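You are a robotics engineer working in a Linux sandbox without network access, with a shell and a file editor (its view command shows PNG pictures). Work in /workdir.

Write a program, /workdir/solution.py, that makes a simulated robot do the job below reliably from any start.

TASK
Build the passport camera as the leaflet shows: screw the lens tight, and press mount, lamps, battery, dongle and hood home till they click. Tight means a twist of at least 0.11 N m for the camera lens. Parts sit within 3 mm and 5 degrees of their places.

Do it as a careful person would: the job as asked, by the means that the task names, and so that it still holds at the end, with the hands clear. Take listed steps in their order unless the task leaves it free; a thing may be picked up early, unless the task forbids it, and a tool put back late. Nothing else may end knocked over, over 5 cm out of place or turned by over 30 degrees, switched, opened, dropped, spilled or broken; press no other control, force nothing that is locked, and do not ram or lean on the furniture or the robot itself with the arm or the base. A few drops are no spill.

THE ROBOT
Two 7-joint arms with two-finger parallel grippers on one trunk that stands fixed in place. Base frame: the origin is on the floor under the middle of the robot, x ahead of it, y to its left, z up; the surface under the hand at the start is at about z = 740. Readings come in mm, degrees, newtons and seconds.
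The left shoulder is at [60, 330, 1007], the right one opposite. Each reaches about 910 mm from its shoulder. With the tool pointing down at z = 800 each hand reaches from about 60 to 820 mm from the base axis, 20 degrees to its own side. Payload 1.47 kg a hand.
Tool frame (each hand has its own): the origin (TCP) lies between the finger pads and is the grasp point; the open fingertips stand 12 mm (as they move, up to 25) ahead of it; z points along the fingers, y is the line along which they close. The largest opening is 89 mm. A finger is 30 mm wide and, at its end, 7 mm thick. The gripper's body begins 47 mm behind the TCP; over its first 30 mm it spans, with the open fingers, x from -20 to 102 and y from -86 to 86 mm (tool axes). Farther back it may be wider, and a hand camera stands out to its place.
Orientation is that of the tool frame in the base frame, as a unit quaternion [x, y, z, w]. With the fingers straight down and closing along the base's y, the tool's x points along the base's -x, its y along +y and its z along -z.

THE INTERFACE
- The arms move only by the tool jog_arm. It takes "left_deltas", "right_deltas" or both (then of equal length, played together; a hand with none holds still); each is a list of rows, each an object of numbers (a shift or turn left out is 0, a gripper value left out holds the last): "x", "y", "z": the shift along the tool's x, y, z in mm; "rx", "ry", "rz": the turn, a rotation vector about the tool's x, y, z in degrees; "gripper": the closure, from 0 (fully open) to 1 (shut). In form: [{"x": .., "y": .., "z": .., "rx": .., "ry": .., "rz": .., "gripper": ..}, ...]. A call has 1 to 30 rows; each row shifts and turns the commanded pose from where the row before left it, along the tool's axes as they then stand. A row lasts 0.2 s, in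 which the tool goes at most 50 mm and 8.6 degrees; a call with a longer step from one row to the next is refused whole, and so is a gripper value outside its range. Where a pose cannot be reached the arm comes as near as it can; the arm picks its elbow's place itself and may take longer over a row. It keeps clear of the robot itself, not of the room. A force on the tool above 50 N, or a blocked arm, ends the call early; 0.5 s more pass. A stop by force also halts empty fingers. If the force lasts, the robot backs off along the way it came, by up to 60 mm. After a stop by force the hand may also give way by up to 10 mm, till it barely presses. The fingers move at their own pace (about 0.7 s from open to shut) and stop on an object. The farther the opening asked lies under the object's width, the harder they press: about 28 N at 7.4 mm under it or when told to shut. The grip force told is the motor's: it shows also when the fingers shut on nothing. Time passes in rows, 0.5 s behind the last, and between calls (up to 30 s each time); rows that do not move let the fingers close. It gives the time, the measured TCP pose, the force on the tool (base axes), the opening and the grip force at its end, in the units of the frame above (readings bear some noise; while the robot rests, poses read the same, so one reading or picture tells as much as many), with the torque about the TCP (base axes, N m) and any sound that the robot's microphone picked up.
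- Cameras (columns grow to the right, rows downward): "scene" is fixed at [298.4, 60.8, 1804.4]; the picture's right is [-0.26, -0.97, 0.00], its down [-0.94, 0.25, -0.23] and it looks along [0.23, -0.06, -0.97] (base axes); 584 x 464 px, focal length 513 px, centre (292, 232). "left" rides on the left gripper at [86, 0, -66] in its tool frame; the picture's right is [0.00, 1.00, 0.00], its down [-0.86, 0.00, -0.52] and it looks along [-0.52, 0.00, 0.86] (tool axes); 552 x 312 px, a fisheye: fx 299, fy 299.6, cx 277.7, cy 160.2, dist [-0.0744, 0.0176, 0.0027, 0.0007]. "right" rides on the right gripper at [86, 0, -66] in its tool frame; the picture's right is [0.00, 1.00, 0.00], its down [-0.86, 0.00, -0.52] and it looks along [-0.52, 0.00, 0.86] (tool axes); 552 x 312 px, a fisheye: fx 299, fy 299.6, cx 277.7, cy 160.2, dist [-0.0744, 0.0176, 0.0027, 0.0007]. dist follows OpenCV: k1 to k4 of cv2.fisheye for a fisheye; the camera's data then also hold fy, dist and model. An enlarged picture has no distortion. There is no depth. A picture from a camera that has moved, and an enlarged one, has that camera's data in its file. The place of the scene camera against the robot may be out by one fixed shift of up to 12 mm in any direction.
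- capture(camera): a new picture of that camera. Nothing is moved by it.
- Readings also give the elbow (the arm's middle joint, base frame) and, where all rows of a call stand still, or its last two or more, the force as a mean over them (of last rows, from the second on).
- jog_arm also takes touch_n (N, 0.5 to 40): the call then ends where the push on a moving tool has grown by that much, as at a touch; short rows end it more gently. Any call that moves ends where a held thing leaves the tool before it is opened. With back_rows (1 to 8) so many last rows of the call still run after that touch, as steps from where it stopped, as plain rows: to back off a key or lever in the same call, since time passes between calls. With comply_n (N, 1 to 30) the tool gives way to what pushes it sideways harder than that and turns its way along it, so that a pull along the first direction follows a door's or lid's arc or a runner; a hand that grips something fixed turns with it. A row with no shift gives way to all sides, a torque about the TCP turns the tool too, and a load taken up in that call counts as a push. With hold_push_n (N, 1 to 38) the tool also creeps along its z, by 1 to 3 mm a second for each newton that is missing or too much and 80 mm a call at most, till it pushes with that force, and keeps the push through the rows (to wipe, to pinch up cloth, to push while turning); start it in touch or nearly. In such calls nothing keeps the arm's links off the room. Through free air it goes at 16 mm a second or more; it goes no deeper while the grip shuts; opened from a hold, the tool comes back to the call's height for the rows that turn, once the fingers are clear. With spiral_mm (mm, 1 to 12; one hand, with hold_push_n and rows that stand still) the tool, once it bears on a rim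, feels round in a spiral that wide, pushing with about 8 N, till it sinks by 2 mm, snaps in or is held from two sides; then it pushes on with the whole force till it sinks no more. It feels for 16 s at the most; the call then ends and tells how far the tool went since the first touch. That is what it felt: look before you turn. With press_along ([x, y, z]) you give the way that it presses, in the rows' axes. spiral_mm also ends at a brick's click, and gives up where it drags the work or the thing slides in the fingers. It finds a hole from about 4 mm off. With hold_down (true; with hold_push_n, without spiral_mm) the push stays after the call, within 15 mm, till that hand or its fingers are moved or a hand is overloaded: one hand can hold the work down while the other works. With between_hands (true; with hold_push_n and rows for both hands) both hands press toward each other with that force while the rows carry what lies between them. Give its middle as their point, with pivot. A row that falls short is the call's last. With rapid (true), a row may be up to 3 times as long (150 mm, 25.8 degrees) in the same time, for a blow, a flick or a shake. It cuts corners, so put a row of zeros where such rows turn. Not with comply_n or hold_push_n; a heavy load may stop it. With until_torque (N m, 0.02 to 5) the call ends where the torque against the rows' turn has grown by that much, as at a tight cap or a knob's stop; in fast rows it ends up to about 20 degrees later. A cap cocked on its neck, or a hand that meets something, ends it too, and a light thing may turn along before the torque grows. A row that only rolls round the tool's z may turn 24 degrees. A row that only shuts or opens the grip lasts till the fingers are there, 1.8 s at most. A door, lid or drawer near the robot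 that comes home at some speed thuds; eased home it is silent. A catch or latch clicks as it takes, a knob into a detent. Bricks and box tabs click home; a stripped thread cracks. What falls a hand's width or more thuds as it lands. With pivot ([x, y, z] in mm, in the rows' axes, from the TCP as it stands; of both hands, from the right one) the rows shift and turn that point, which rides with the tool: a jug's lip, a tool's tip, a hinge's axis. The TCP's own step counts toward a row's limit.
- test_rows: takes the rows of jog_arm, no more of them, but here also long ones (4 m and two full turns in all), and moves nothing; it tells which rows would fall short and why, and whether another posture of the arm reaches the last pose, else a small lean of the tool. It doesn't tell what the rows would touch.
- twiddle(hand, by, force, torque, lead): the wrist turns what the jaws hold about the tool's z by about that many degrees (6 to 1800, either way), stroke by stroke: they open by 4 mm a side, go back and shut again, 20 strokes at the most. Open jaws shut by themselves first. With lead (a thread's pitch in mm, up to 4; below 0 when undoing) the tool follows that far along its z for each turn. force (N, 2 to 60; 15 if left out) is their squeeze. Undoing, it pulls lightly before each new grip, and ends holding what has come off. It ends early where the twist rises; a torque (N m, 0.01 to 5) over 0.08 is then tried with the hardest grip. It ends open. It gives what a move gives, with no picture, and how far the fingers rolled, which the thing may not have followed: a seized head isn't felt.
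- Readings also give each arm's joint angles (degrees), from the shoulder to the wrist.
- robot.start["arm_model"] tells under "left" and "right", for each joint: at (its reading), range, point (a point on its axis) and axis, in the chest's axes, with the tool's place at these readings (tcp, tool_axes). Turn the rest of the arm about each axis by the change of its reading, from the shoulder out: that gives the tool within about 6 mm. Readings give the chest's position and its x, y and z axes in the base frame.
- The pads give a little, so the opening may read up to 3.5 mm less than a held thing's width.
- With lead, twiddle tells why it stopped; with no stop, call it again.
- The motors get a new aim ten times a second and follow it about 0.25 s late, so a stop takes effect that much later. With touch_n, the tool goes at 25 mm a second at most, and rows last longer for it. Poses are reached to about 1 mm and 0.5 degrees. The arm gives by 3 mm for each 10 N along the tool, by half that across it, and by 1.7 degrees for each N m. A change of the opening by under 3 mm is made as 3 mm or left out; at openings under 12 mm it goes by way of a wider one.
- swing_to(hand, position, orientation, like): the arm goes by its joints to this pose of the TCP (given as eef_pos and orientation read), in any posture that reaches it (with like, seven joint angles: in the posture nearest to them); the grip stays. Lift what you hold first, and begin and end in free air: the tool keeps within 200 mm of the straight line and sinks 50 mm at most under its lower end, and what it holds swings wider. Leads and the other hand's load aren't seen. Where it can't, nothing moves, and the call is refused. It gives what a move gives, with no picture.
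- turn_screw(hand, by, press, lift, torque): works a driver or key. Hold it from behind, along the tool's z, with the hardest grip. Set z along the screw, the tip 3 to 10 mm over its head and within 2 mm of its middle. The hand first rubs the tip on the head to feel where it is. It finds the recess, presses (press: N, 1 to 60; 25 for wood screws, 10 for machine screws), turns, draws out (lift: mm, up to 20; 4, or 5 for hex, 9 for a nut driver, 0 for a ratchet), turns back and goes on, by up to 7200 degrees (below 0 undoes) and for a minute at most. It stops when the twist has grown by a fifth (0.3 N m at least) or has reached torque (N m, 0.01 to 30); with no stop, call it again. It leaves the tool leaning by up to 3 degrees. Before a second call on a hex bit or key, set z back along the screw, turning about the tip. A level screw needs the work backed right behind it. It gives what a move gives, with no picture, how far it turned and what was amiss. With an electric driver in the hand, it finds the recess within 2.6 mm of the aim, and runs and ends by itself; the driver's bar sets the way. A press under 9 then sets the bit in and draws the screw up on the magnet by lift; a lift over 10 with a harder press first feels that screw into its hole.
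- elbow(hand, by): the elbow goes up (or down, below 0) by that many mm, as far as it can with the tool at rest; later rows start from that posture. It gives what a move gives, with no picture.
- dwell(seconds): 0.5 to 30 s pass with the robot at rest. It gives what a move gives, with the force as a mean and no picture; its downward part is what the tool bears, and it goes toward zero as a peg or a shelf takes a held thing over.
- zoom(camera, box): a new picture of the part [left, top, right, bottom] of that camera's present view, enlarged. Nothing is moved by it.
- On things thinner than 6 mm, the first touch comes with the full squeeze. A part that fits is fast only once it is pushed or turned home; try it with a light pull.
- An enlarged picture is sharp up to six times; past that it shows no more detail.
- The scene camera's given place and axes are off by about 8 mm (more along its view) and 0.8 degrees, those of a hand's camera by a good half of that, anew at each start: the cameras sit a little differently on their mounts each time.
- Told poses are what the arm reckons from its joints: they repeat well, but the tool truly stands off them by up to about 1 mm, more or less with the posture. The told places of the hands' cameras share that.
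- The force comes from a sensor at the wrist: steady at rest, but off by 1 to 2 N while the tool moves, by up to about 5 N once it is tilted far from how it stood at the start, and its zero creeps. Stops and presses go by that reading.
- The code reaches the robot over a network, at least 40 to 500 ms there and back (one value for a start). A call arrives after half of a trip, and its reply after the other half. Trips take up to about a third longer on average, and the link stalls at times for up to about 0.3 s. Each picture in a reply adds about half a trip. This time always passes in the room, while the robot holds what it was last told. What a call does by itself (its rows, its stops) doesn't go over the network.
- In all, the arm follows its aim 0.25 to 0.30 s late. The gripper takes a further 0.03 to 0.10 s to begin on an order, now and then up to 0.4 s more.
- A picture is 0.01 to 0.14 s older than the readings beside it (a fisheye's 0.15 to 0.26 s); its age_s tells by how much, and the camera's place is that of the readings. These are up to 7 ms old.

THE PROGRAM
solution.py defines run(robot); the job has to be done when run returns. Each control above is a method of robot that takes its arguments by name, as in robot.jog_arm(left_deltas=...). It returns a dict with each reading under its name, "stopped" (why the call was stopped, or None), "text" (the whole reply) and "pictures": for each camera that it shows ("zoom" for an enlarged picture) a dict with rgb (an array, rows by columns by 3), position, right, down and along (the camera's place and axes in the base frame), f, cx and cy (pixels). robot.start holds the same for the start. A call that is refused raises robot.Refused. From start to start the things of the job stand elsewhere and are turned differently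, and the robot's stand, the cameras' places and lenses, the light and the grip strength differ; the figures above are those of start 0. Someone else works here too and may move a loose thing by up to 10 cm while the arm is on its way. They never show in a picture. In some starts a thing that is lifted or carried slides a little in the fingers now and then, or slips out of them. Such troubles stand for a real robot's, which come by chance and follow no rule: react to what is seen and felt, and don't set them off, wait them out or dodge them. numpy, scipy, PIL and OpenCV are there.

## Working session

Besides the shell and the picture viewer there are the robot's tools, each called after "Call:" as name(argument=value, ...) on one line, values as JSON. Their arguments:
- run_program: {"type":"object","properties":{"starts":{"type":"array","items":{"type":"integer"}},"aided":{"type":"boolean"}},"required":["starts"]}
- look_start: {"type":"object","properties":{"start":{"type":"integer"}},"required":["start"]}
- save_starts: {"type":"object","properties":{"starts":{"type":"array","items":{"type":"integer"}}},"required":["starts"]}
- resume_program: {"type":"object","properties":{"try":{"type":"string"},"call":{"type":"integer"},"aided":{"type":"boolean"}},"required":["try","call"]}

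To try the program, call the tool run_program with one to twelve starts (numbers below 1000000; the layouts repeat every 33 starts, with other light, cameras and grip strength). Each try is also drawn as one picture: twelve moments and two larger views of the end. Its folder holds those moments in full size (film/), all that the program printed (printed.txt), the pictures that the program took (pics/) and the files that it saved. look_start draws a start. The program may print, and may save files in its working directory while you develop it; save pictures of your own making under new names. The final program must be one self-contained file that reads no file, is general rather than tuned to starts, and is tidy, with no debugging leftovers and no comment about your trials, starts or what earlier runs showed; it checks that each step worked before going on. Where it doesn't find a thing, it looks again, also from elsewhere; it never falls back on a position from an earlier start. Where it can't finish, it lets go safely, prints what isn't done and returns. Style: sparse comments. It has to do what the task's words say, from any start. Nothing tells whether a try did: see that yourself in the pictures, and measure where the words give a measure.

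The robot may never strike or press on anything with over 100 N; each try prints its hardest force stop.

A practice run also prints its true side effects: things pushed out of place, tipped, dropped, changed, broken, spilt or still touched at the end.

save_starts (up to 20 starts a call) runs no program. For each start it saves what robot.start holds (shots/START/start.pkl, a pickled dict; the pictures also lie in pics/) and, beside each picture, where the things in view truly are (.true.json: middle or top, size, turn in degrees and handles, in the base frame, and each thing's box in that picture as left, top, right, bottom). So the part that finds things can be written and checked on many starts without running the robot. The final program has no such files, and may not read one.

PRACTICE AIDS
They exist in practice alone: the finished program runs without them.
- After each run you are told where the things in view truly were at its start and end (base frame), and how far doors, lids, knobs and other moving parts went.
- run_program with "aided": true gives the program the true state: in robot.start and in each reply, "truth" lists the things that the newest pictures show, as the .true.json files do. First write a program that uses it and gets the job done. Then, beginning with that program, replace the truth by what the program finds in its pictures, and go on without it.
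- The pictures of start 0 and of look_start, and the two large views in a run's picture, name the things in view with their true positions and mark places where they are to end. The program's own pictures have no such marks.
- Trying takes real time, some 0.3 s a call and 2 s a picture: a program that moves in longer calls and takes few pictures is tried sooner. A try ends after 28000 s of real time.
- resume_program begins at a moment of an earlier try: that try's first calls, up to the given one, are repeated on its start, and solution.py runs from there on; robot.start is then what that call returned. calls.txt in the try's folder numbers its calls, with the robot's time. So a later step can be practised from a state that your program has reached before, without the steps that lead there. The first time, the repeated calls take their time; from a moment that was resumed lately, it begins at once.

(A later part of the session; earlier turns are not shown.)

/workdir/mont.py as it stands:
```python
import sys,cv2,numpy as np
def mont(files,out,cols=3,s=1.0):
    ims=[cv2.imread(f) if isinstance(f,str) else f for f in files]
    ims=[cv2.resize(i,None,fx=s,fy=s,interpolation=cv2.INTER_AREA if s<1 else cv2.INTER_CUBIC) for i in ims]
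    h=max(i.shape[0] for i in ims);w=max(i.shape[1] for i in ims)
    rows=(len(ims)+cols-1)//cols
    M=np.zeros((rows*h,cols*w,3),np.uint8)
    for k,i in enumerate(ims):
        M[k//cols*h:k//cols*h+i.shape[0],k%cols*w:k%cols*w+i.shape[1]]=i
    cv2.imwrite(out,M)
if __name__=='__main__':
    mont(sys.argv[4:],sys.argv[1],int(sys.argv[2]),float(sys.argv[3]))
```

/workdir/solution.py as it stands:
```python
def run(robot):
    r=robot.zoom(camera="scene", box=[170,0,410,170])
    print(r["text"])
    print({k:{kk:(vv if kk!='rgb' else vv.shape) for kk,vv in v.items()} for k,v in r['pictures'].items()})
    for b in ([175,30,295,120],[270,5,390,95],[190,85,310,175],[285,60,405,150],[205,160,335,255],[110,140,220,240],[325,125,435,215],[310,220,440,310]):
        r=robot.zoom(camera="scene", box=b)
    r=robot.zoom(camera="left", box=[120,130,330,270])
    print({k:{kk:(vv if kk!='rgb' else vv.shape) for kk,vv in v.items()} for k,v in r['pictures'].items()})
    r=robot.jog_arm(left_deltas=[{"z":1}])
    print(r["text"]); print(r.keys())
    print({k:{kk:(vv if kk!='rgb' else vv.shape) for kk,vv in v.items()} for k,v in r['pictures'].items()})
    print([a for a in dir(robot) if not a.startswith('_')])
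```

View /workdir/v/a.png

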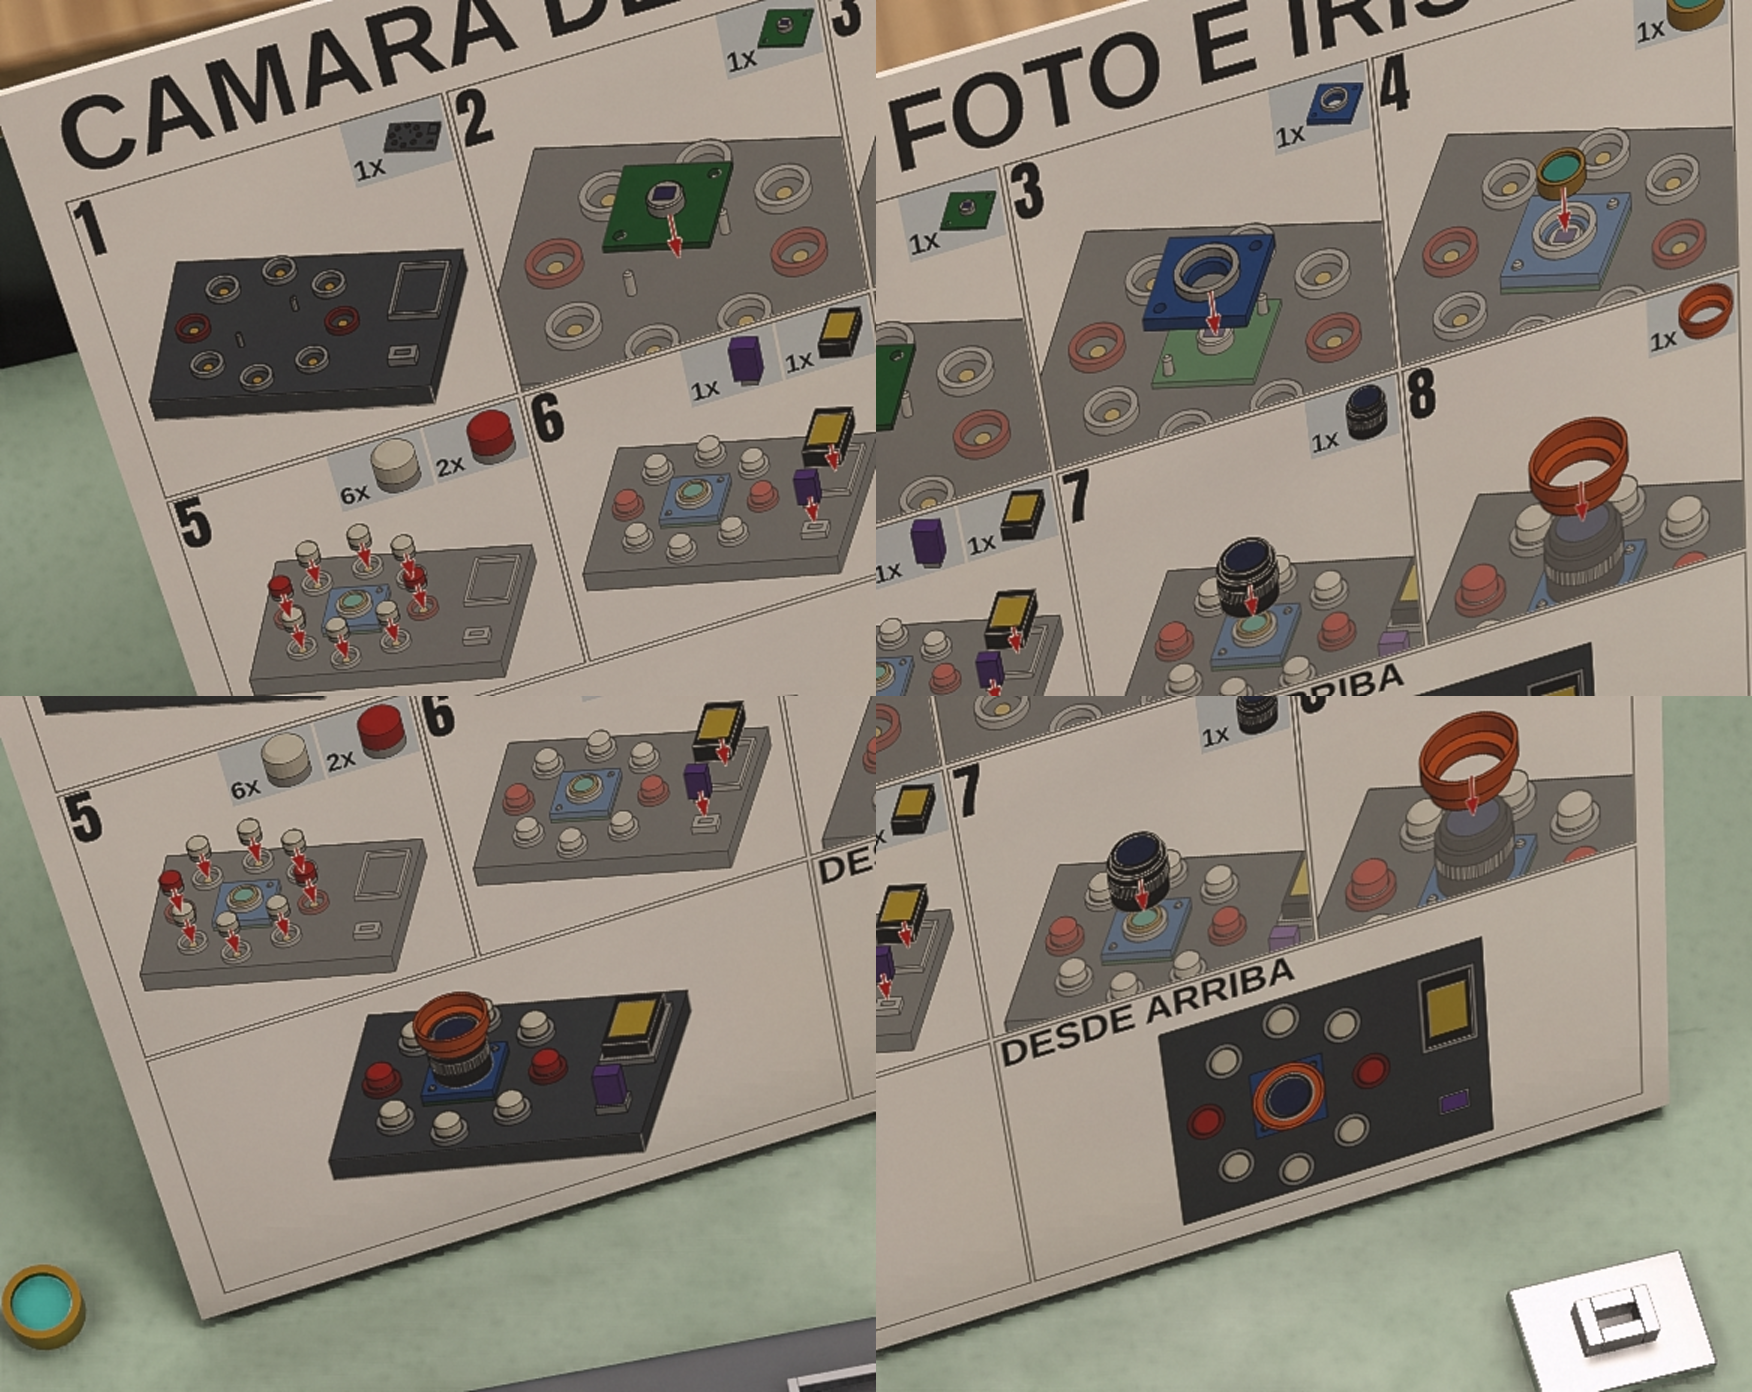

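View /workdir/v/b.png

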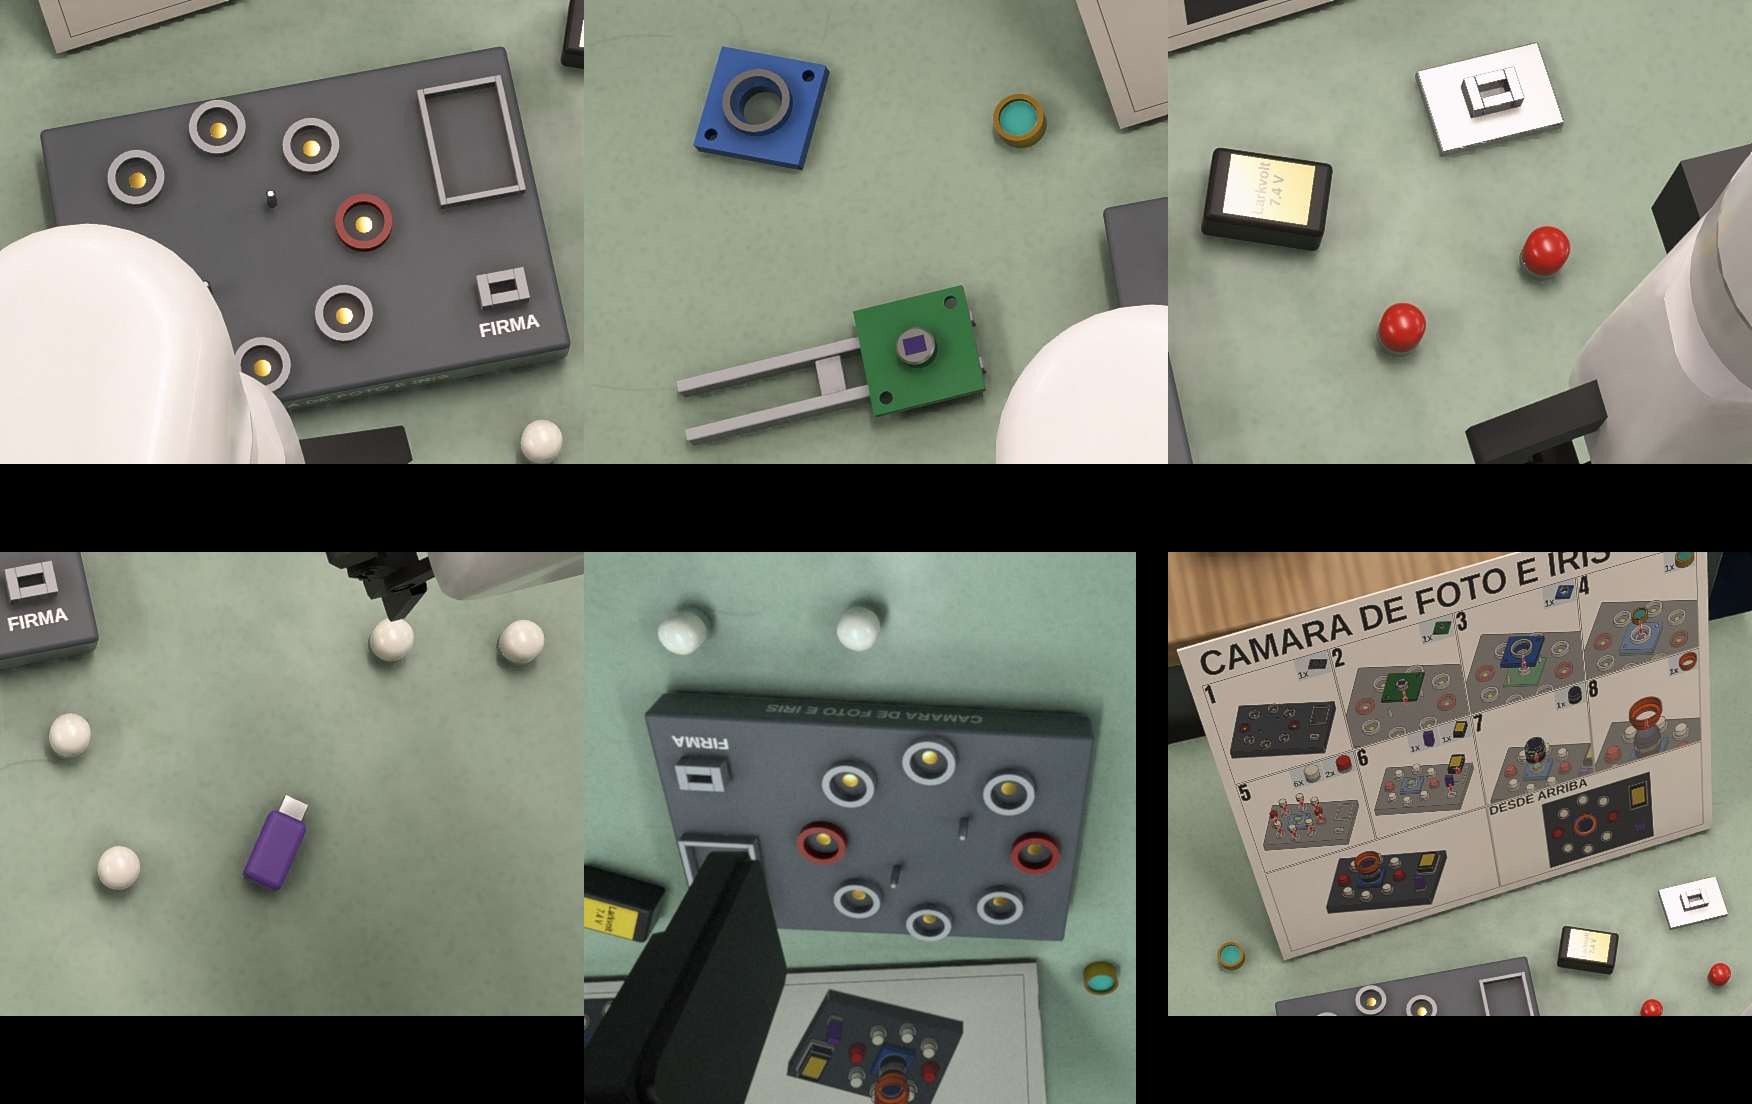

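View /workdir/runs/002_start0/film.png

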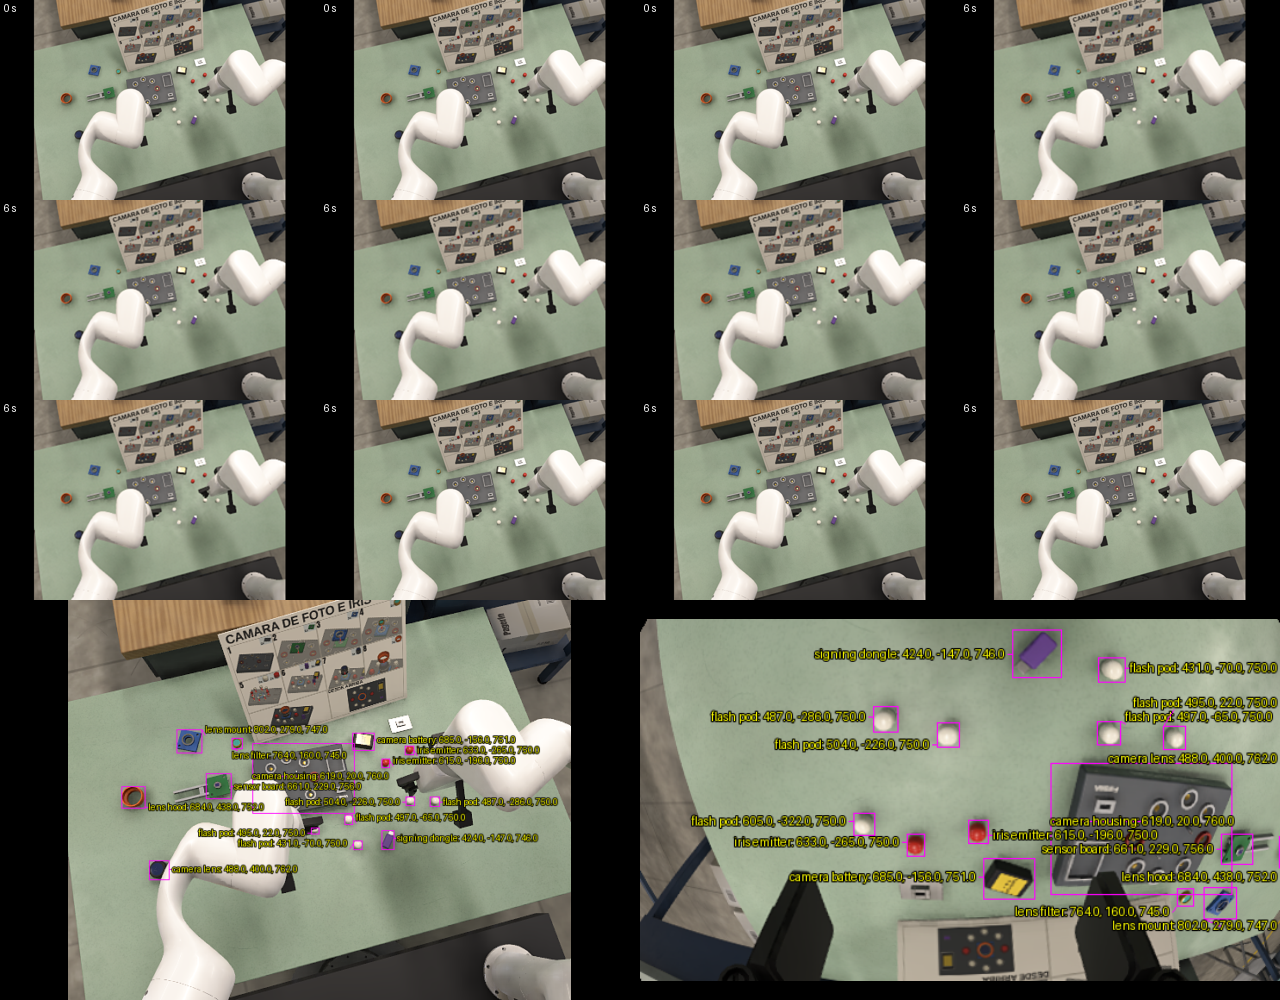

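```bash
cd /workdir; cat > stat.py <<'E'
E
rm stat.py; cat > lay.py <<'E'
import json,pickle,numpy as np,glob,sys
def truth(s):
    out={}
    L=[]
    for c in ('scene','left','right'):
        for t in json.load(open(f'shots/{s}/pics/000_{c}.true.json'))['things']:
            if not any(t['name']==u['name'] and t['centre']==u['centre'] for u in L): L.append(t)
    return L
if __name__=='__main__':
  for s in range(20):
    d=pickle.load(open(f'shots/{s}/start.pkl','rb'))
    L=truth(s)
    print(s,len(L),'L',np.round(d['left_eef_pos']),'R',np.round(d['right_eef_pos']),'cam',np.round(d['pictures']['scene']['position']),d['chest position'])
    print('    ',' '.join(f"{t['name'].split()[-1][:4]}({t['centre'][0]:.0f},{t['centre'][1]:.0f},{t['centre'][2]:.0f}|{t['yaw']:.0f},{t['tilt']})" for t in L if t['name'] not in('flash pod','iris emitter')))
  P=np.array([t['centre'] for s in range(20) for t in truth(s) if t['name'] in('flash pod','iris emitter')])
  print(P.min(0),P.max(0))
  print({(t['name'],tuple(t['size']),t['tilt']) for s in range(20) for t in truth(s)})
E
python3 lay.py
```

```text
0 16 L [452. 100. 985.] R [ 481. -216.  995.] cam [ 298.   61. 1804.] [0.2, -0.1, 1007.0]
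     hous(619,20,760|-93,0) boar(661,229,756|-90,0) filt(764,160,745|-23,0) moun(802,279,747|-115,0) lens(488,400,762|-179,0) hood(684,438,752|-8,0) batt(685,-156,751|-24,0) dong(424,-147,746|-130,90)
1 16 L [ 443.  133. 1035.] R [ 401. -230. 1064.] cam [ 304. -682. 1408.] [-0.1, 0.0, 1007.2]
     hous(636,12,760|-80,0) boar(583,191,756|-90,0) filt(487,-15,745|-112,0) moun(694,299,747|51,0) lens(429,177,762|158,0) hood(466,326,752|-139,0) batt(828,-261,751|-17,0) dong(742,-354,746|-125,90)
2 16 L [ 456.   78. 1032.] R [ 412. -339. 1069.] cam [ 319. -823. 1351.] [-0.1, -0.0, 1006.9]
     hous(596,-93,760|-11,0) boar(626,68,756|-86,0) filt(574,152,745|-3,0) moun(738,309,747|100,0) lens(850,248,762|-72,0) hood(569,302,752|-42,0) batt(738,-290,751|-159,0) dong(628,-293,746|-9,90)
3 16 L [ 412.  212. 1023.] R [ 371. -125. 1080.] cam [ 140. -870. 1536.] [-0.0, 0.1, 1007.0]
     hous(664,126,760|-96,0) boar(633,388,756|-111,0) filt(747,305,745|-135,0) moun(470,237,747|-18,0) lens(550,399,762|-171,0) hood(774,559,752|168,0) batt(478,89,751|26,0) dong(502,-203,746|-153,90)
4 16 L [ 422.  190. 1046.] R [ 441. -142. 1024.] cam [ 138. -692. 1384.] [-0.1, 0.1, 1006.9]
     hous(473,134,760|-163,0) boar(666,307,756|-106,0) filt(646,191,745|96,0) moun(532,428,747|92,0) lens(484,299,762|-154,0) hood(883,397,752|170,0) batt(667,112,751|-64,0) dong(593,-343,746|144,90)
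5 16 L [454.  90. 986.] R [ 413. -209. 1041.] cam [ 366. -278. 1796.] [0.1, -0.0, 1007.0]
     hous(530,20,760|173,0) boar(757,196,756|-88,0) filt(719,-176,745|-110,0) moun(677,211,747|124,0) lens(603,379,762|-113,0) hood(875,248,752|51,0) batt(906,-301,751|-151,0) dong(553,-144,746|-110,90)
6 16 L [ 452.   96. 1040.] R [ 476. -294. 1014.] cam [ 406.  -64. 1815.] [-0.1, -0.0, 1006.9]
     hous(684,-40,760|-90,0) boar(626,175,756|-77,0) filt(424,161,745|13,0) moun(725,289,747|-70,0) lens(538,70,762|44,0) hood(833,272,752|-152,0) batt(546,-31,751|-19,0) dong(556,-321,746|-37,90)
7 16 L [ 388.   55. 1051.] R [ 460. -378. 1052.] cam [ 366. -101. 1865.] [-0.0, -0.0, 1007.1]
     hous(699,-17,760|-92,0) boar(651,186,756|-87,0) filt(474,-14,745|-143,0) moun(752,328,747|38,0) lens(762,237,762|40,0) hood(545,130,752|-83,0) batt(741,-239,751|-153,0) dong(617,-239,746|-2,90)
8 16 L [458.  63. 991.] R [ 402. -230. 1064.] cam [ 302. -711. 1418.] [0.0, -0.0, 1006.8]
     hous(433,25,760|174,0) boar(612,234,756|-102,0) filt(633,-136,745|-33,0) moun(612,401,747|144,0) lens(516,343,762|54,0) hood(656,148,752|5,0) batt(708,60,751|-172,0) dong(816,-296,746|-76,90)
9 16 L [ 390.   32. 1052.] R [ 451. -428. 1038.] cam [ 318.  -74. 1882.] [-0.1, -0.2, 1007.2]
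     hous(660,-23,760|-102,0) boar(629,222,756|-76,0) filt(352,139,745|-63,0) moun(446,4,747|-89,0) lens(830,361,762|-70,0) hood(462,342,752|73,0) batt(599,-209,751|-171,0) dong(813,-250,746|123,90)
10 16 L [ 428.  176. 1058.] R [ 418. -200. 1077.] cam [ 291.  258. 1807.] [-0.0, 0.1, 1006.9]
     hous(474,62,760|-160,0) boar(559,300,756|-126,0) filt(658,-40,745|109,0) moun(681,474,747|39,0) lens(670,110,762|-84,0) hood(693,373,752|-166,0) batt(809,-260,751|-159,0) dong(646,-171,746|-129,90)
11 16 L [ 435.  159. 1033.] R [ 446. -124. 1003.] cam [ 136.  785. 1415.] [-0.0, 0.0, 1007.0]
     hous(671,94,760|-85,0) boar(504,276,756|-60,0) filt(676,365,745|-51,0) moun(569,432,747|65,0) lens(723,492,762|-39,0) hood(483,179,752|71,0) batt(605,-86,751|82,0) dong(649,-155,746|86,90)
12 16 L [ 457.   71. 1013.] R [ 446. -244. 1077.] cam [ 363. -704. 1545.] [-0.1, 0.1, 1007.0]
     hous(692,-17,760|89,0) boar(673,171,756|-74,0) filt(557,247,745|125,0) moun(761,147,747|104,0) lens(749,392,762|-118,0) hood(493,105,752|121,0) batt(520,8,751|-37,0) dong(717,-213,746|8,90)
13 16 L [ 429.  172. 1060.] R [ 444. -132. 1057.] cam [ 333. -204. 1822.] [0.0, 0.2, 1007.0]
     hous(653,141,760|-77,0) boar(540,337,756|-74,0) filt(675,412,745|-98,0) moun(500,218,747|-7,0) lens(433,403,762|123,0) hood(835,443,752|142,0) batt(486,-64,751|6,0) dong(505,-291,746|91,90)
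14 16 L [ 361.  152. 1085.] R [ 433. -163. 1035.] cam [ 320.   85. 1792.] [0.0, -0.0, 1007.1]
     hous(597,74,760|-1,0) boar(666,207,756|-71,0) filt(518,197,745|-162,0) moun(629,382,747|32,0) lens(740,459,762|93,0) hood(444,284,752|41,0) batt(715,-143,751|112,0) dong(695,-249,746|157,90)
15 16 L [ 460.  221. 1002.] R [ 493. -203.  994.] cam [ 216.  126. 1728.] [0.1, 0.0, 1007.1]
     hous(576,81,760|175,0) boar(715,214,756|-91,0) filt(493,303,745|80,0) moun(528,409,747|-174,0) lens(516,239,762|166,0) hood(705,392,752|156,0) batt(684,-113,751|-23,0) dong(737,-252,746|3,90)
16 16 L [ 391.   31. 1050.] R [ 404. -361. 1062.] cam [ 334.   36. 1778.] [-0.1, -0.1, 1007.0]
     hous(634,-90,760|-90,0) boar(521,77,756|-116,0) filt(677,205,745|-47,0) moun(696,95,747|-172,0) lens(432,261,762|92,0) hood(774,239,752|19,0) batt(470,-192,751|127,0) dong(566,-333,746|-87,90)
17 16 L [ 437.  151. 1005.] R [ 409. -218. 1096.] cam [ 392. -662. 1497.] [0.1, -0.0, 1006.8]
     hous(626,93,760|-23,0) boar(541,266,756|-104,0) filt(719,392,745|83,0) moun(633,483,747|150,0) lens(813,379,762|60,0) hood(655,292,752|80,0) batt(919,-235,751|122,0) dong(632,-228,746|7,90)
18 16 L [ 424.  184. 1007.] R [ 418. -199. 1015.] cam [ 388.   19. 1824.] [-0.0, 0.1, 1007.0]
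     hous(705,94,760|-80,0) boar(592,312,756|-109,0) filt(635,501,745|37,0) moun(714,386,747|-35,0) lens(505,317,762|102,0) hood(924,445,752|-57,0) batt(573,-139,751|113,0) dong(515,-338,746|95,90)
19 16 L [ 430.  170. 1051.] R [ 440. -143. 1012.] cam [ 210.   73. 1849.] [-0.1, -0.1, 1007.0]
     hous(650,149,760|95,0) boar(654,333,756|-103,0) filt(519,208,745|-147,0) moun(510,335,747|66,0) lens(413,356,762|-77,0) hood(840,423,752|145,0) batt(624,-127,751|-126,0) dong(774,-152,746|-100,90)
[ 350. -539.  750.] [871. 300. 750.]
{('iris emitter', (19.0, 19.0, 20.0), 0), ('camera housing', (230.0, 155.0, 41.0), 0), ('lens hood', (52.0, 52.0, 24.0), 0), ('signing dongle', (19.0, 12.0, 44.0), 90), ('lens filter', (24.0, 24.0, 10.0), 0), ('camera battery', (34.0, 52.0, 22.0), 0), ('sensor board', (52.0, 52.0, 12.0), 0), ('lens mount', (52.0, 52.0, 14.0), 0), ('camera lens', (42.0, 42.0, 44.0), 0), ('flash pod', (19.0, 19.0, 20.0), 0)}
```

```bash
cd /workdir; cat > rect.py <<'E'
import pickle,numpy as np,cv2
from mont import mont
def proj(c,P):
    d=P-c['position']; x=d@c['right'];y=d@c['down'];z=d@c['along']
    return np.stack([c['cx']+c['f']*x/z,c['cy']+c['f']*y/z],-1)
ims=[]
for s in range(20):
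    c=pickle.load(open(f'shots/{s}/start.pkl','rb'))['pictures']['scene']
    X,Y=np.meshgrid(np.arange(1150,200,-3.),np.arange(700,-650,-3.),indexing='ij')
    uv=proj(c,np.stack([X,Y,X*0+740],-1)).astype(np.float32)
    im=cv2.remap(c['rgb'][...,::-1].copy(),uv[...,0]-.5,uv[...,1]-.5,cv2.INTER_LINEAR)
    for sy in(330,-330): cv2.circle(im,(int((700-sy)/3),int((1150-60)/3)),int(712/3),(0,0,255),1)
    for x in (800,): cv2.line(im,(0,int((1150-x)/3)),(10,int((1150-x)/3)),(255,0,0),2)
    cv2.putText(im,str(s),(5,20),0,.7,(0,255,255),2)
    ims.append(im)
mont(ims,'v/a.png',4,1)
E
python3 rect.py
```

```text
(no output)
```

View /workdir/v/a.png

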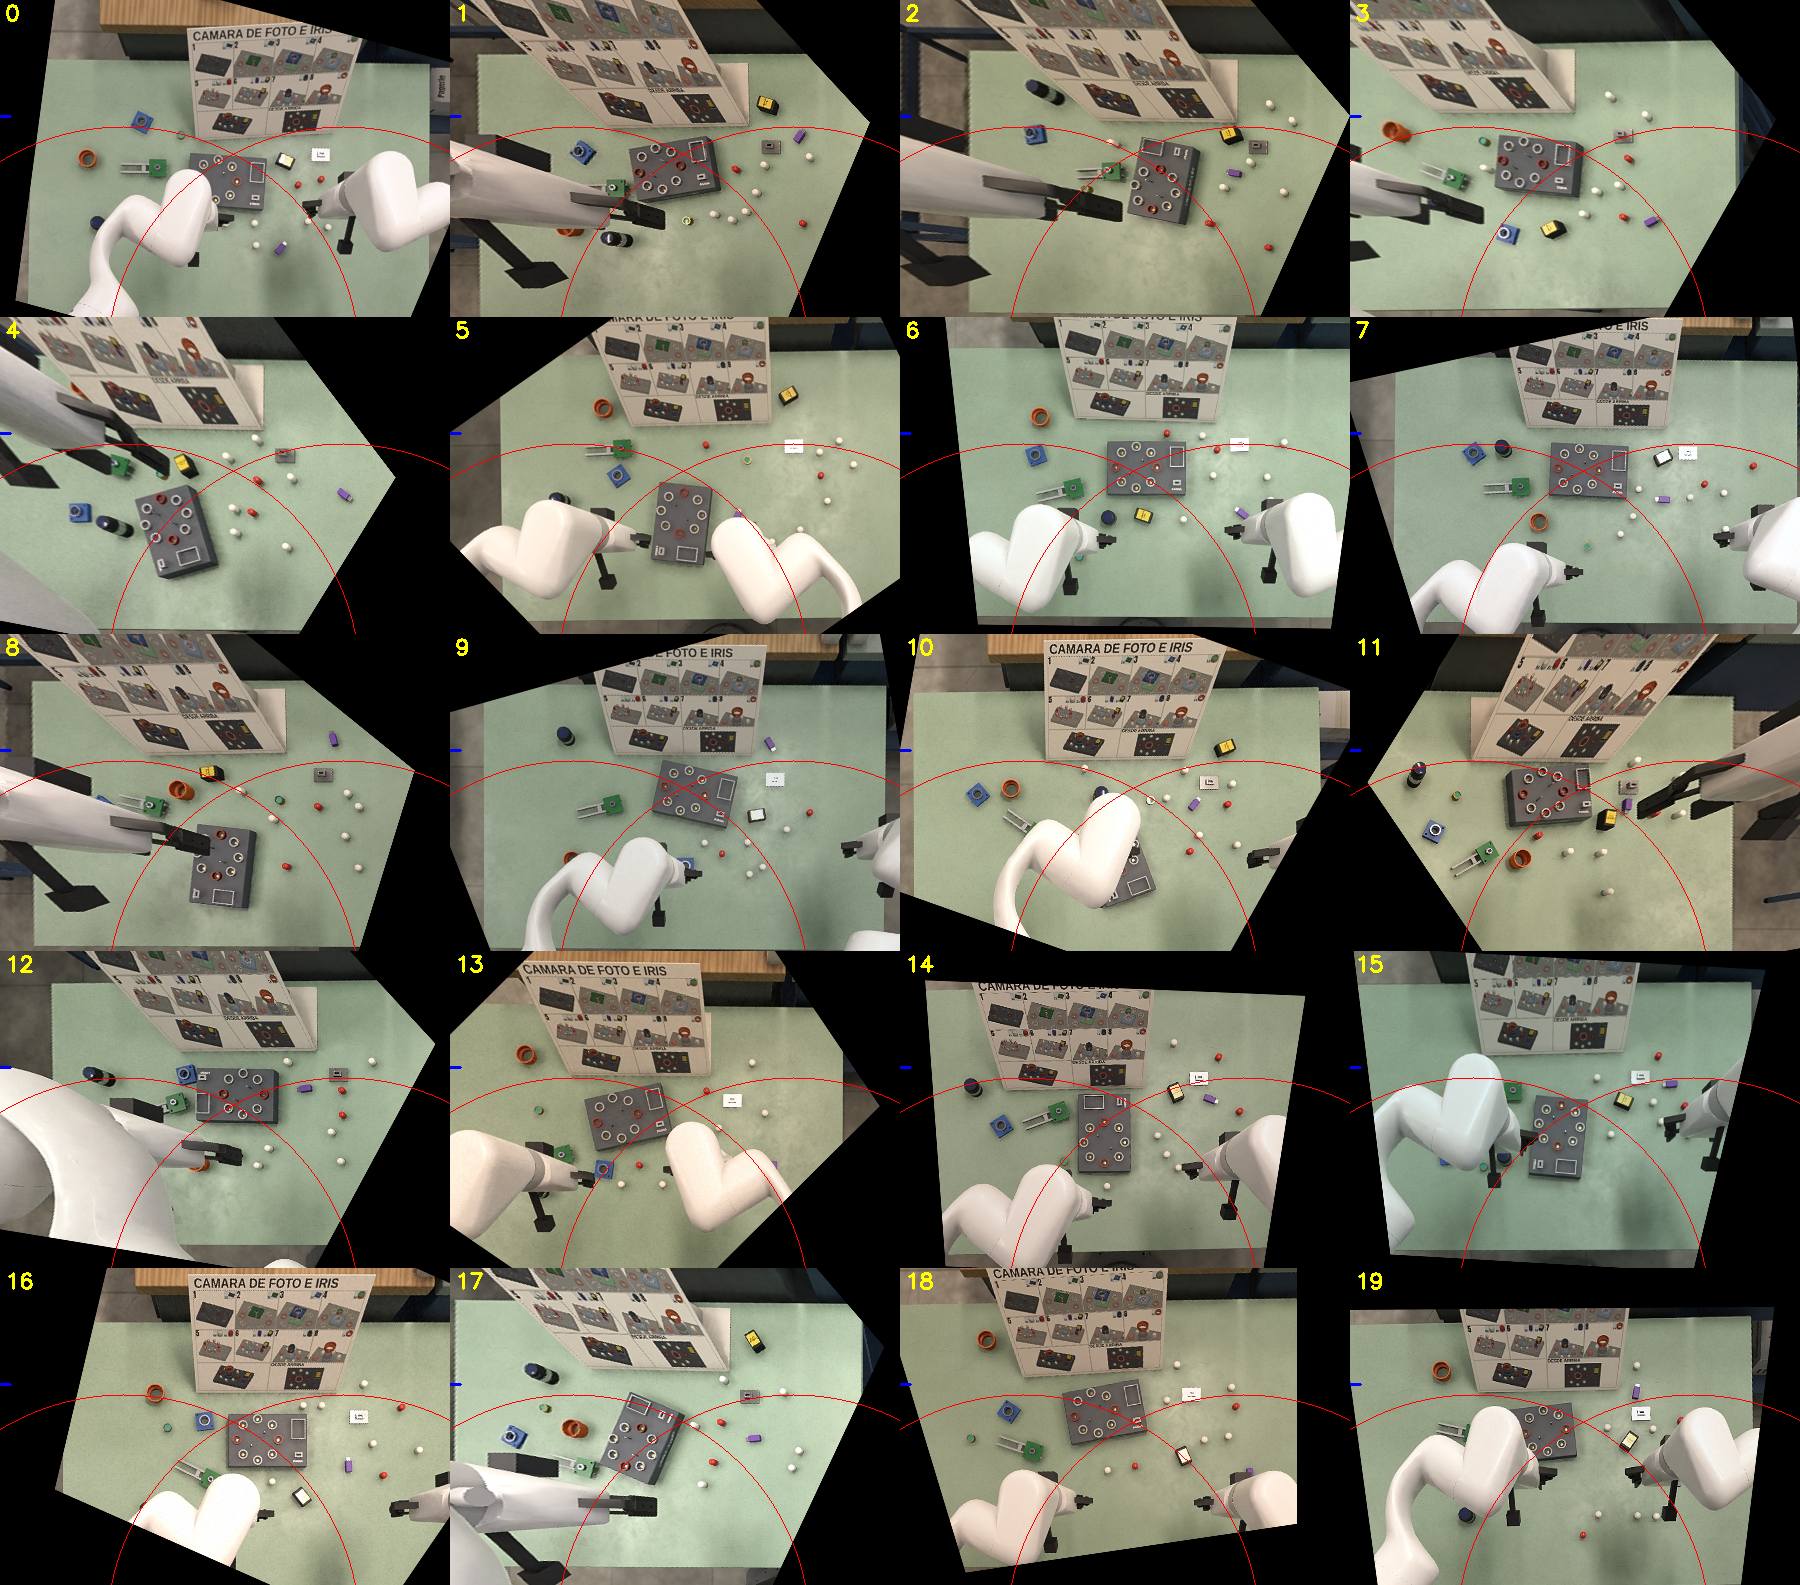

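```bash
cd /workdir; python3 - <<'E'
import pickle,numpy as np
from scipy.spatial.transform import Rotation as Ro
np.set_printoptions(precision=3,suppress=True,linewidth=200)
# zero-configuration screws
for s in (0,1,7,18):
  d=pickle.load(open(f'shots/{s}/start.pkl','rb'))
  for h in ('left','right'):
    m=d['arm_model'][h]
    P=np.array(m['point']);A=np.array(m['axis']);T=np.array(m['tcp']);X=np.array(m['tool_axes']).T
    for j in range(7):
        R=Ro.from_rotvec(-A[j]/np.linalg.norm(A[j])*np.radians(m['at'][j])).as_matrix();p=P[j].copy()
        P[j+1:]=(P[j+1:]-p)@R.T+p;A[j+1:]=A[j+1:]@R.T;T=R@(T-p)+p;X=R@X
    if s==0: print(h,'\n',P,'\n',A,'\n',X)
    print(s,h,T,P[0],P[4],d[h+'_joint angles'],d[h+'_orientation'])
  print({k:(v['f'],v['cx'],v['cy'],v.get('dist')) for k,v in d['pictures'].items()})
E
```

```text
left 
 [[ 60.    330.      0.   ]
 [ 60.    330.      0.   ]
 [ 59.985 330.019 293.047]
 [112.478 330.016 293.043]
 [ 34.992 329.99  635.532]
 [ 34.992 329.99  635.532]
 [-41.089 329.994 732.518]] 
 [[ 0.  0. -1.]
 [ 0.  1.  0.]
 [ 0.  0. -1.]
 [ 0.  1.  0.]
 [ 0.  0. -1.]
 [-0.  1.  0.]
 [ 0.  0. -1.]] 
 [[-1.  0. -0.]
 [-0. -1. -0.]
 [-0. -0.  1.]]
0 left [-41.175 329.946 882.318] [ 60. 330.   0.] [ 34.992 329.99  635.532] [31.2, -3.5, -0.8, 117.9, 0.0, 65.6, -149.5] [-0.001, 1.0, 0.0, 0.0]
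right 
 [[  60.    -330.       0.   ]
 [  60.    -330.       0.   ]
 [  59.976 -329.989  293.022]
 [ 112.503 -329.919  293.011]
 [  35.016 -329.915  635.502]
 [  35.016 -329.915  635.502]
 [ -40.944 -329.926  732.554]] 
 [[ 0.  0.  1.]
 [ 0.  1.  0.]
 [ 0.  0.  1.]
 [ 0.  1.  0.]
 [ 0.  0.  1.]
 [ 0.  1.  0.]
 [ 0. -0.  1.]] 
 [[-1. -0.  0.]
 [ 0. -1. -0.]
 [ 0. -0.  1.]]
0 right [ -40.851 -329.949  882.354] [  60. -330.    0.] [  35.016 -329.915  635.502] [79.6, -15.5, -59.1, 120.0, -14.2, 68.6, -153.4] [-0.001, 1.0, 0.001, 0.0]
{'scene': (513.4, 292.0, 232.0, None), 'right': (299.0, 277.7, 160.2, array([-0.074,  0.018,  0.003,  0.001])), 'left': (299.0, 277.7, 160.2, array([-0.074,  0.018,  0.003,  0.001]))}
1 left [-40.97  329.853 882.272] [ 60. 330.   0.] [ 35.066 329.974 635.494] [48.1, -9.9, -19.3, 115.8, -3.4, 73.6, -150.0] [0.0, 1.0, 0.0, 0.0]
1 right [ -40.984 -329.988  882.298] [  60. -330.    0.] [  34.986 -329.957  635.553] [75.7, -36.9, -43.4, 123.1, -24.4, 86.1, -139.5] [0.0, 1.0, -0.001, -0.001]
{'scene': (488.3, 292.0, 232.0, None), 'right': (299.0, 277.7, 160.2, array([-0.074,  0.018,  0.003,  0.001])), 'left': (299.0, 277.7, 160.2, array([-0.074,  0.018,  0.003,  0.001]))}
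7 left [-41.237 329.995 882.322] [ 60. 330.   0.] [ 34.925 329.97  635.469] [32.9, -10.1, 6.5, 113.9, 1.2, 76.1, -141.0] [0.0, 1.0, 0.0, 0.0]
7 right [ -40.876 -329.98   882.301] [  60. -330.    0.] [  34.988 -329.993  635.434] [-60.9, -22.3, 45.2, 117.7, 15.9, 78.9, 158.9] [0.0, 1.0, 0.0, 0.0]
{'scene': (525.7, 292.0, 232.0, None), 'right': (299.0, 277.7, 160.2, array([-0.074,  0.018,  0.003,  0.001])), 'left': (299.0, 277.7, 160.2, array([-0.074,  0.018,  0.003,  0.001]))}
18 left [-40.93  330.091 882.333] [ 60. 330.   0.] [ 35.095 330.058 635.6  ] [38.6, -16.8, -15.0, 126.9, -4.6, 69.5, -154.2] [0.0, 1.0, 0.0, -0.001]
18 right [ -41.107 -329.976  882.232] [  60. -330.    0.] [  35.    -329.973  635.452] [80.2, -31.0, -49.3, 126.6, -23.7, 76.1, -138.5] [0.001, 1.0, 0.0, 0.0]
{'scene': (588.1, 292.0, 232.0, None), 'right': (299.0, 277.7, 160.2, array([-0.074,  0.018,  0.003,  0.001])), 'left': (299.0, 277.7, 160.2, array([-0.074,  0.018,  0.003,  0.001]))}
```

```bash
cd /workdir; cat > x_base.py <<'E'
import numpy as np, cv2, pickle
from scipy.spatial.transform import Rotation as Ro
np.set_printoptions(precision=2,suppress=True,linewidth=200)
def Rz(a): return Ro.from_euler('z',a,degrees=True).as_matrix()
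def Ry(a): return Ro.from_euler('y',a,degrees=True).as_matrix()
def Rx(a): return Ro.from_euler('x',a,degrees=True).as_matrix()
def down(yaw,pitch=0): return Rz(yaw)@Ry(-pitch)@Rx(180)
class X:
    def __init__(s,robot):
        s.robot=robot; s.r=dict(robot.start); s.log=[]
    def call(s,name,**k):
        r=getattr(s.robot,name)(**k)
        s.r.update(r); return r
    def pose(s,h):
        return np.array(s.r[h+'_eef_pos'],float),Ro.from_quat(s.r[h+'_orientation']).as_matrix()
    def rows(s,h,p,R,step=40,turn=8):
        p0,R0=s.pose(h)
        rv=Ro.from_matrix(R0.T@R).as_rotvec(degrees=True)
        n=int(max(1,np.ceil(np.linalg.norm(p-p0)/step),np.ceil(np.linalg.norm(rv)/turn)))
        out=[];dR=Ro.from_rotvec(rv/n,degrees=True).as_matrix()
        for i in range(n):
            d=R0.T@(p-p0)/n
            out.append(dict(zip('x y z rx ry rz'.split(),map(float,[*d,*(rv/n)]))));R0=R0@dR
        return out
    def go(s,h,p,R=None,step=40,grip=None,v=True,**k):
        p=np.array(p,float)
        if R is None:R=s.pose(h)[1]
        rows=s.rows(h,p,R,step)
        if grip is not None: rows[0]['gripper']=grip
        for i in range(0,len(rows),30): r=s.call('jog_arm',**{h+'_deltas':rows[i:i+30]},**k)
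        if v: s.say(h,p,R)
        return r
    def say(s,h,p=None,R=None):
        p1,R1=s.pose(h)
        e='' if p is None else f'err {p1-p} {Ro.from_matrix(R1@R.T).as_rotvec(degrees=True)}'
        print(h,p1,e,'F',s.r[h+'_ft_force'],'M',s.r[h+'_moment'],'w',s.r[h+'_width'],s.r[h+'_grasp_force'],'q',s.r[h+'_joint angles'],s.r['stopped'] or '',s.extra())
    def extra(s):
        return [l for l in s.r['text'].split('\n') if not l.startswith(('left_','right_','chest','time_s','left joints','right joints'))] or ''
    def swing(s,h,p,R,like=None):
        k={} if like is None else dict(like=[float(a) for a in like])
        r=s.call('swing_to',hand=h,position=[float(a) for a in p],orientation=[float(a) for a in Ro.from_matrix(R).as_quat()],**k)
        s.say(h,np.array(p),R);return r
    def grip(s,h,g,n=1):
        r=s.call('jog_arm',**{h+'_deltas':[{'gripper':float(g)}]+[{}]*(n-1)});s.say(h);return r
    def pic(s,h,box=None,tag=''):
        r=s.call('capture',camera=h) if box is None else s.call('zoom',camera=h,box=[int(b) for b in box])
        c=list(r['pictures'].values())[0]
        s.log.append(dict(c,tag=tag,hand=h,box=box,state={k:v for k,v in s.r.items() if k not in('pictures','text','arm_model')}))
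        return c
    def save(s): pickle.dump(s.log,open('log.pkl','wb'))
E
cat x_base.py > solution.py; cat >> solution.py <<'E'
def run(robot):
    x=X(robot)
    x.swing('left',[450,250,950],down(0),like=[10,0,0,110,0,70,0])
    x.swing('right',[450,-250,950],down(0),like=[10,0,0,110,0,70,0])
    for i in range(3): x.go('left',[450,250,950],down(0))
    for i in range(4):
        x.call('jog_arm',left_deltas=[{'x':0.2}]); x.say('left')
    for i in range(3):
        x.call('jog_arm',left_deltas=[{}]); x.say('left')
    x.go('left',[600,250,900],down(30))
    x.call('dwell',seconds=1); x.say('left')
    x.go('left',[600,250,900],down(30))
    x.go('left',[450,250,900],down(-30))
    x.go('left',[450,250,900],down(-30))
    for g in (0,0.25,0.5,0.75,0.9,1):
        x.grip('left',g); x.pic('left',tag=f'g{g}')
    x.grip('left',0)
    # right camera looks at left gripper
    x.go('left',[450,150,920],down(0))
    R=Rz(90)@Ry(-59-31)@Rx(180)
    x.swing('right',[450,-150,920],down(90,110))
    x.pic('right'); x.pic('scene')
    x.go('left',[450,150,920],down(90))
    x.pic('right'); x.pic('right',[180,130,380,310])
    x.grip('left',0.75);x.pic('right',[180,130,380,310])
    x.save()
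E
```

```text
(no output)
```

Call:
run_program(starts=[0], aided=true)

```text
start 0: the program ran to its end; ended at 56 s after 39 calls; force stops 0; side effects: none; picture: runs/003_start0/film.png
truly, at the start (base frame, mm): camera housing middle [619.0, 20.0, 760.0], turned -93.0 degrees; sensor board middle [661.0, 229.0, 756.0], turned -90.0 degrees; lens filter middle [764.0, 160.0, 745.0], turned -23.0 degrees; lens mount middle [802.0, 279.0, 747.0], turned -115.0 degrees; camera lens middle [488.0, 400.0, 762.0], turned -179.0 degrees; lens hood middle [684.0, 438.0, 752.0], turned -8.0 degrees; iris emitter middle [633.0, -265.0, 750.0], turned -179.0 degrees; flash pod middle [605.0, -322.0, 750.0], turned 2.0 degrees; flash pod middle [497.0, -65.0, 750.0], turned -152.0 degrees; flash pod middle [431.0, -70.0, 750.0], turned -15.0 degrees; iris emitter middle [615.0, -196.0, 750.0], turned 93.0 degrees; flash pod middle [495.0, 22.0, 750.0], turned -169.0 degrees; flash pod middle [487.0, -286.0, 750.0], turned -30.0 degrees; flash pod middle [504.0, -226.0, 750.0], turned -75.0 degrees; camera battery middle [685.0, -156.0, 751.0], turned -24.0 degrees; signing dongle middle [424.0, -147.0, 746.0], turned -130.0 degrees
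truly, at the end (base frame, mm): camera housing middle [619.0, 20.0, 760.0], turned -93.0 degrees; sensor board middle [661.0, 229.0, 756.0], turned -90.0 degrees; lens filter middle [764.0, 160.0, 745.0], turned -23.0 degrees; lens mount middle [802.0, 279.0, 747.0], turned -115.0 degrees; camera lens middle [488.0, 400.0, 762.0], turned -179.0 degrees; lens hood middle [684.0, 438.0, 752.0], turned -8.0 degrees; iris emitter middle [633.0, -265.0, 750.0], turned -179.0 degrees; flash pod middle [605.0, -322.0, 750.0], turned 2.0 degrees; flash pod middle [497.0, -65.0, 750.0], turned -152.0 degrees; flash pod middle [431.0, -70.0, 750.0], turned -15.0 degrees; iris emitter middle [615.0, -196.0, 750.0], turned 93.0 degrees; flash pod middle [495.0, 22.0, 750.0], turned -169.0 degrees; flash pod middle [504.0, -226.0, 750.0], turned -75.0 degrees; camera battery middle [685.0, -156.0, 751.0], turned -24.0 degrees; signing dongle middle [424.0, -147.0, 746.0], turned -130.0 degrees; board rest middle [661.0, 272.0, 745.0], turned -90.0 degrees
t [450.1 250.5 949.7]  F [0.2, 0.0, 0.1] M [0.0, 0.02, 0.01] w 88.8 0.1 q [10.9, -12.5, 0.6, 133.2, 0.0, 59.3, 11.5]  
left [450.1 250.5 949.7]  F [-0.1, -0.1, 0.0] M [0.02, -0.02, 0.0] w 88.8 0.0 q [10.9, -12.5, 0.6, 133.2, 0.0, 59.3, 11.5]  
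left [600.3 250.9 900.8] err [0.3 0.9 0.8] [-0.09  0.33  0.02] F [0.0, -0.1, 0.2] M [0.01, 0.0, 0.0] w 88.8 0.0 q [9.1, 18.3, -1.0, 104.6, 0.5, 57.4, 38.0]  
left [600.3 250.9 900.7]  F [0.4, -0.3, 0.2] M [0.04, 0.05, 0.0] w 88.8 0.0 q [9.2, 18.3, -1.0, 104.6, 0.5, 57.4, 38.0]  
left [599.9 249.4 899.6] err [-0.1 -0.6 -0.4] [ 0.31 -0.27  0.02] F [0.0, 0.2, 0.3] M [-0.02, -0.01, 0.0] w 88.8 0.0 q [9.5, 17.9, -1.0, 105.4, 0.0, 56.4, 38.5]  
left [450.5 249.8 899.8] err [ 0.5 -0.2 -0.2] [-0.27  0.31  0.09] F [0.1, 0.1, 0.1] M [-0.02, 0.01, 0.01] w 88.8 0.1 q [8.5, -8.2, 2.9, 137.6, 1.0, 50.9, -19.1]  
left [450.4 249.7 899.8] err [ 0.4 -0.3 -0.2] [ 0.05 -0.25  0.09] F [0.2, -0.2, 0.3] M [0.04, 0.02, 0.01] w 88.8 0.0 q [8.5, -8.6, 3.1, 138.1, 0.4, 50.2, -18.6]  
left [450.5 249.7 900. ]  F [-0.2, -0.1, 0.1] M [0.01, -0.03, 0.01] w 88.8 0.0 q [8.5, -8.6, 3.1, 138.1, 0.4, 50.2, -18.6]  
left [450.5 249.8 900. ]  F [0.1, -0.3, 0.4] M [0.05, 0.01, 0.01] w 66.9 0.1 q [8.5, -8.6, 3.1, 138.1, 0.4, 50.2, -18.6]  
left [450.5 249.8 900. ]  F [0.3, 0.0, 0.1] M [0.0, 0.04, 0.01] w 44.7 0.1 q [8.5, -8.6, 3.1, 138.1, 0.4, 50.2, -18.6]  
left [450.5 249.8 900. ]  F [-0.1, -0.4, 0.2] M [0.07, -0.02, 0.01] w 21.9 0.1 q [8.5, -8.6, 3.1, 138.1, 0.4, 50.2, -18.6]  
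left [450.5 249.7 900. ]  F [-0.1, 0.1, 0.2] M [-0.01, -0.02, 0.01] w 8.1 0.0 q [8.5, -8.6, 3.1, 138.1, 0.4, 50.2, -18.6]  
left [450.5 249.8 900. ]  F [0.0, -0.3, 0.3] M [0.05, -0.01, 0.01] w 0.0 22.6 q [8.5, -8.6, 3.1, 138.1, 0.4, 50.2, -18.6]  
left [450.5 249.8 900. ]  F [0.3, 0.0, 0.5] M [0.0, 0.05, 0.01] w 88.8 0.1 q [8.5, -8.6, 3.1, 138.1, 0.4, 50.2, -18.6]  
left [449.3 149.9 919.8] err [-0.7 -0.1 -0.2] [ 0.34 -0.   -0.11] F [0.1, 0.2, 0.1] M [-0.03, 0.01, 0.0] w 88.8 0.1 q [12.4, -4.6, 12.4, 130.0, 0.9, 54.5, 24.1]  
right [ 449.7 -149.9  919.2] err [-0.3  0.1 -0.8] [ 0.22 -0.2   0.14] F [1.6, 0.9, -0.6] M [0.11, -0.07, 0.2] w 88.8 0.0 q [106.0, -69.1, -117.6, 133.0, 50.2, 63.9, -147.7]  
left [449.5 149.8 920.1] err [-0.5 -0.2  0.1] [-0.24  0.08  0.32] F [0.1, 0.2, -0.1] M [-0.02, 0.0, 0.0] w 88.8 0.0 q [8.7, -4.7, 15.7, 130.1, 2.0, 54.4, 113.5]  
left [449.4 150.  920. ]  F [0.1, -0.2, 0.1] M [0.03, 0.01, 0.0] w 22.8 0.1 q [8.7, -4.7, 15.7, 130.1, 2.0, 54.4, 113.3]
```

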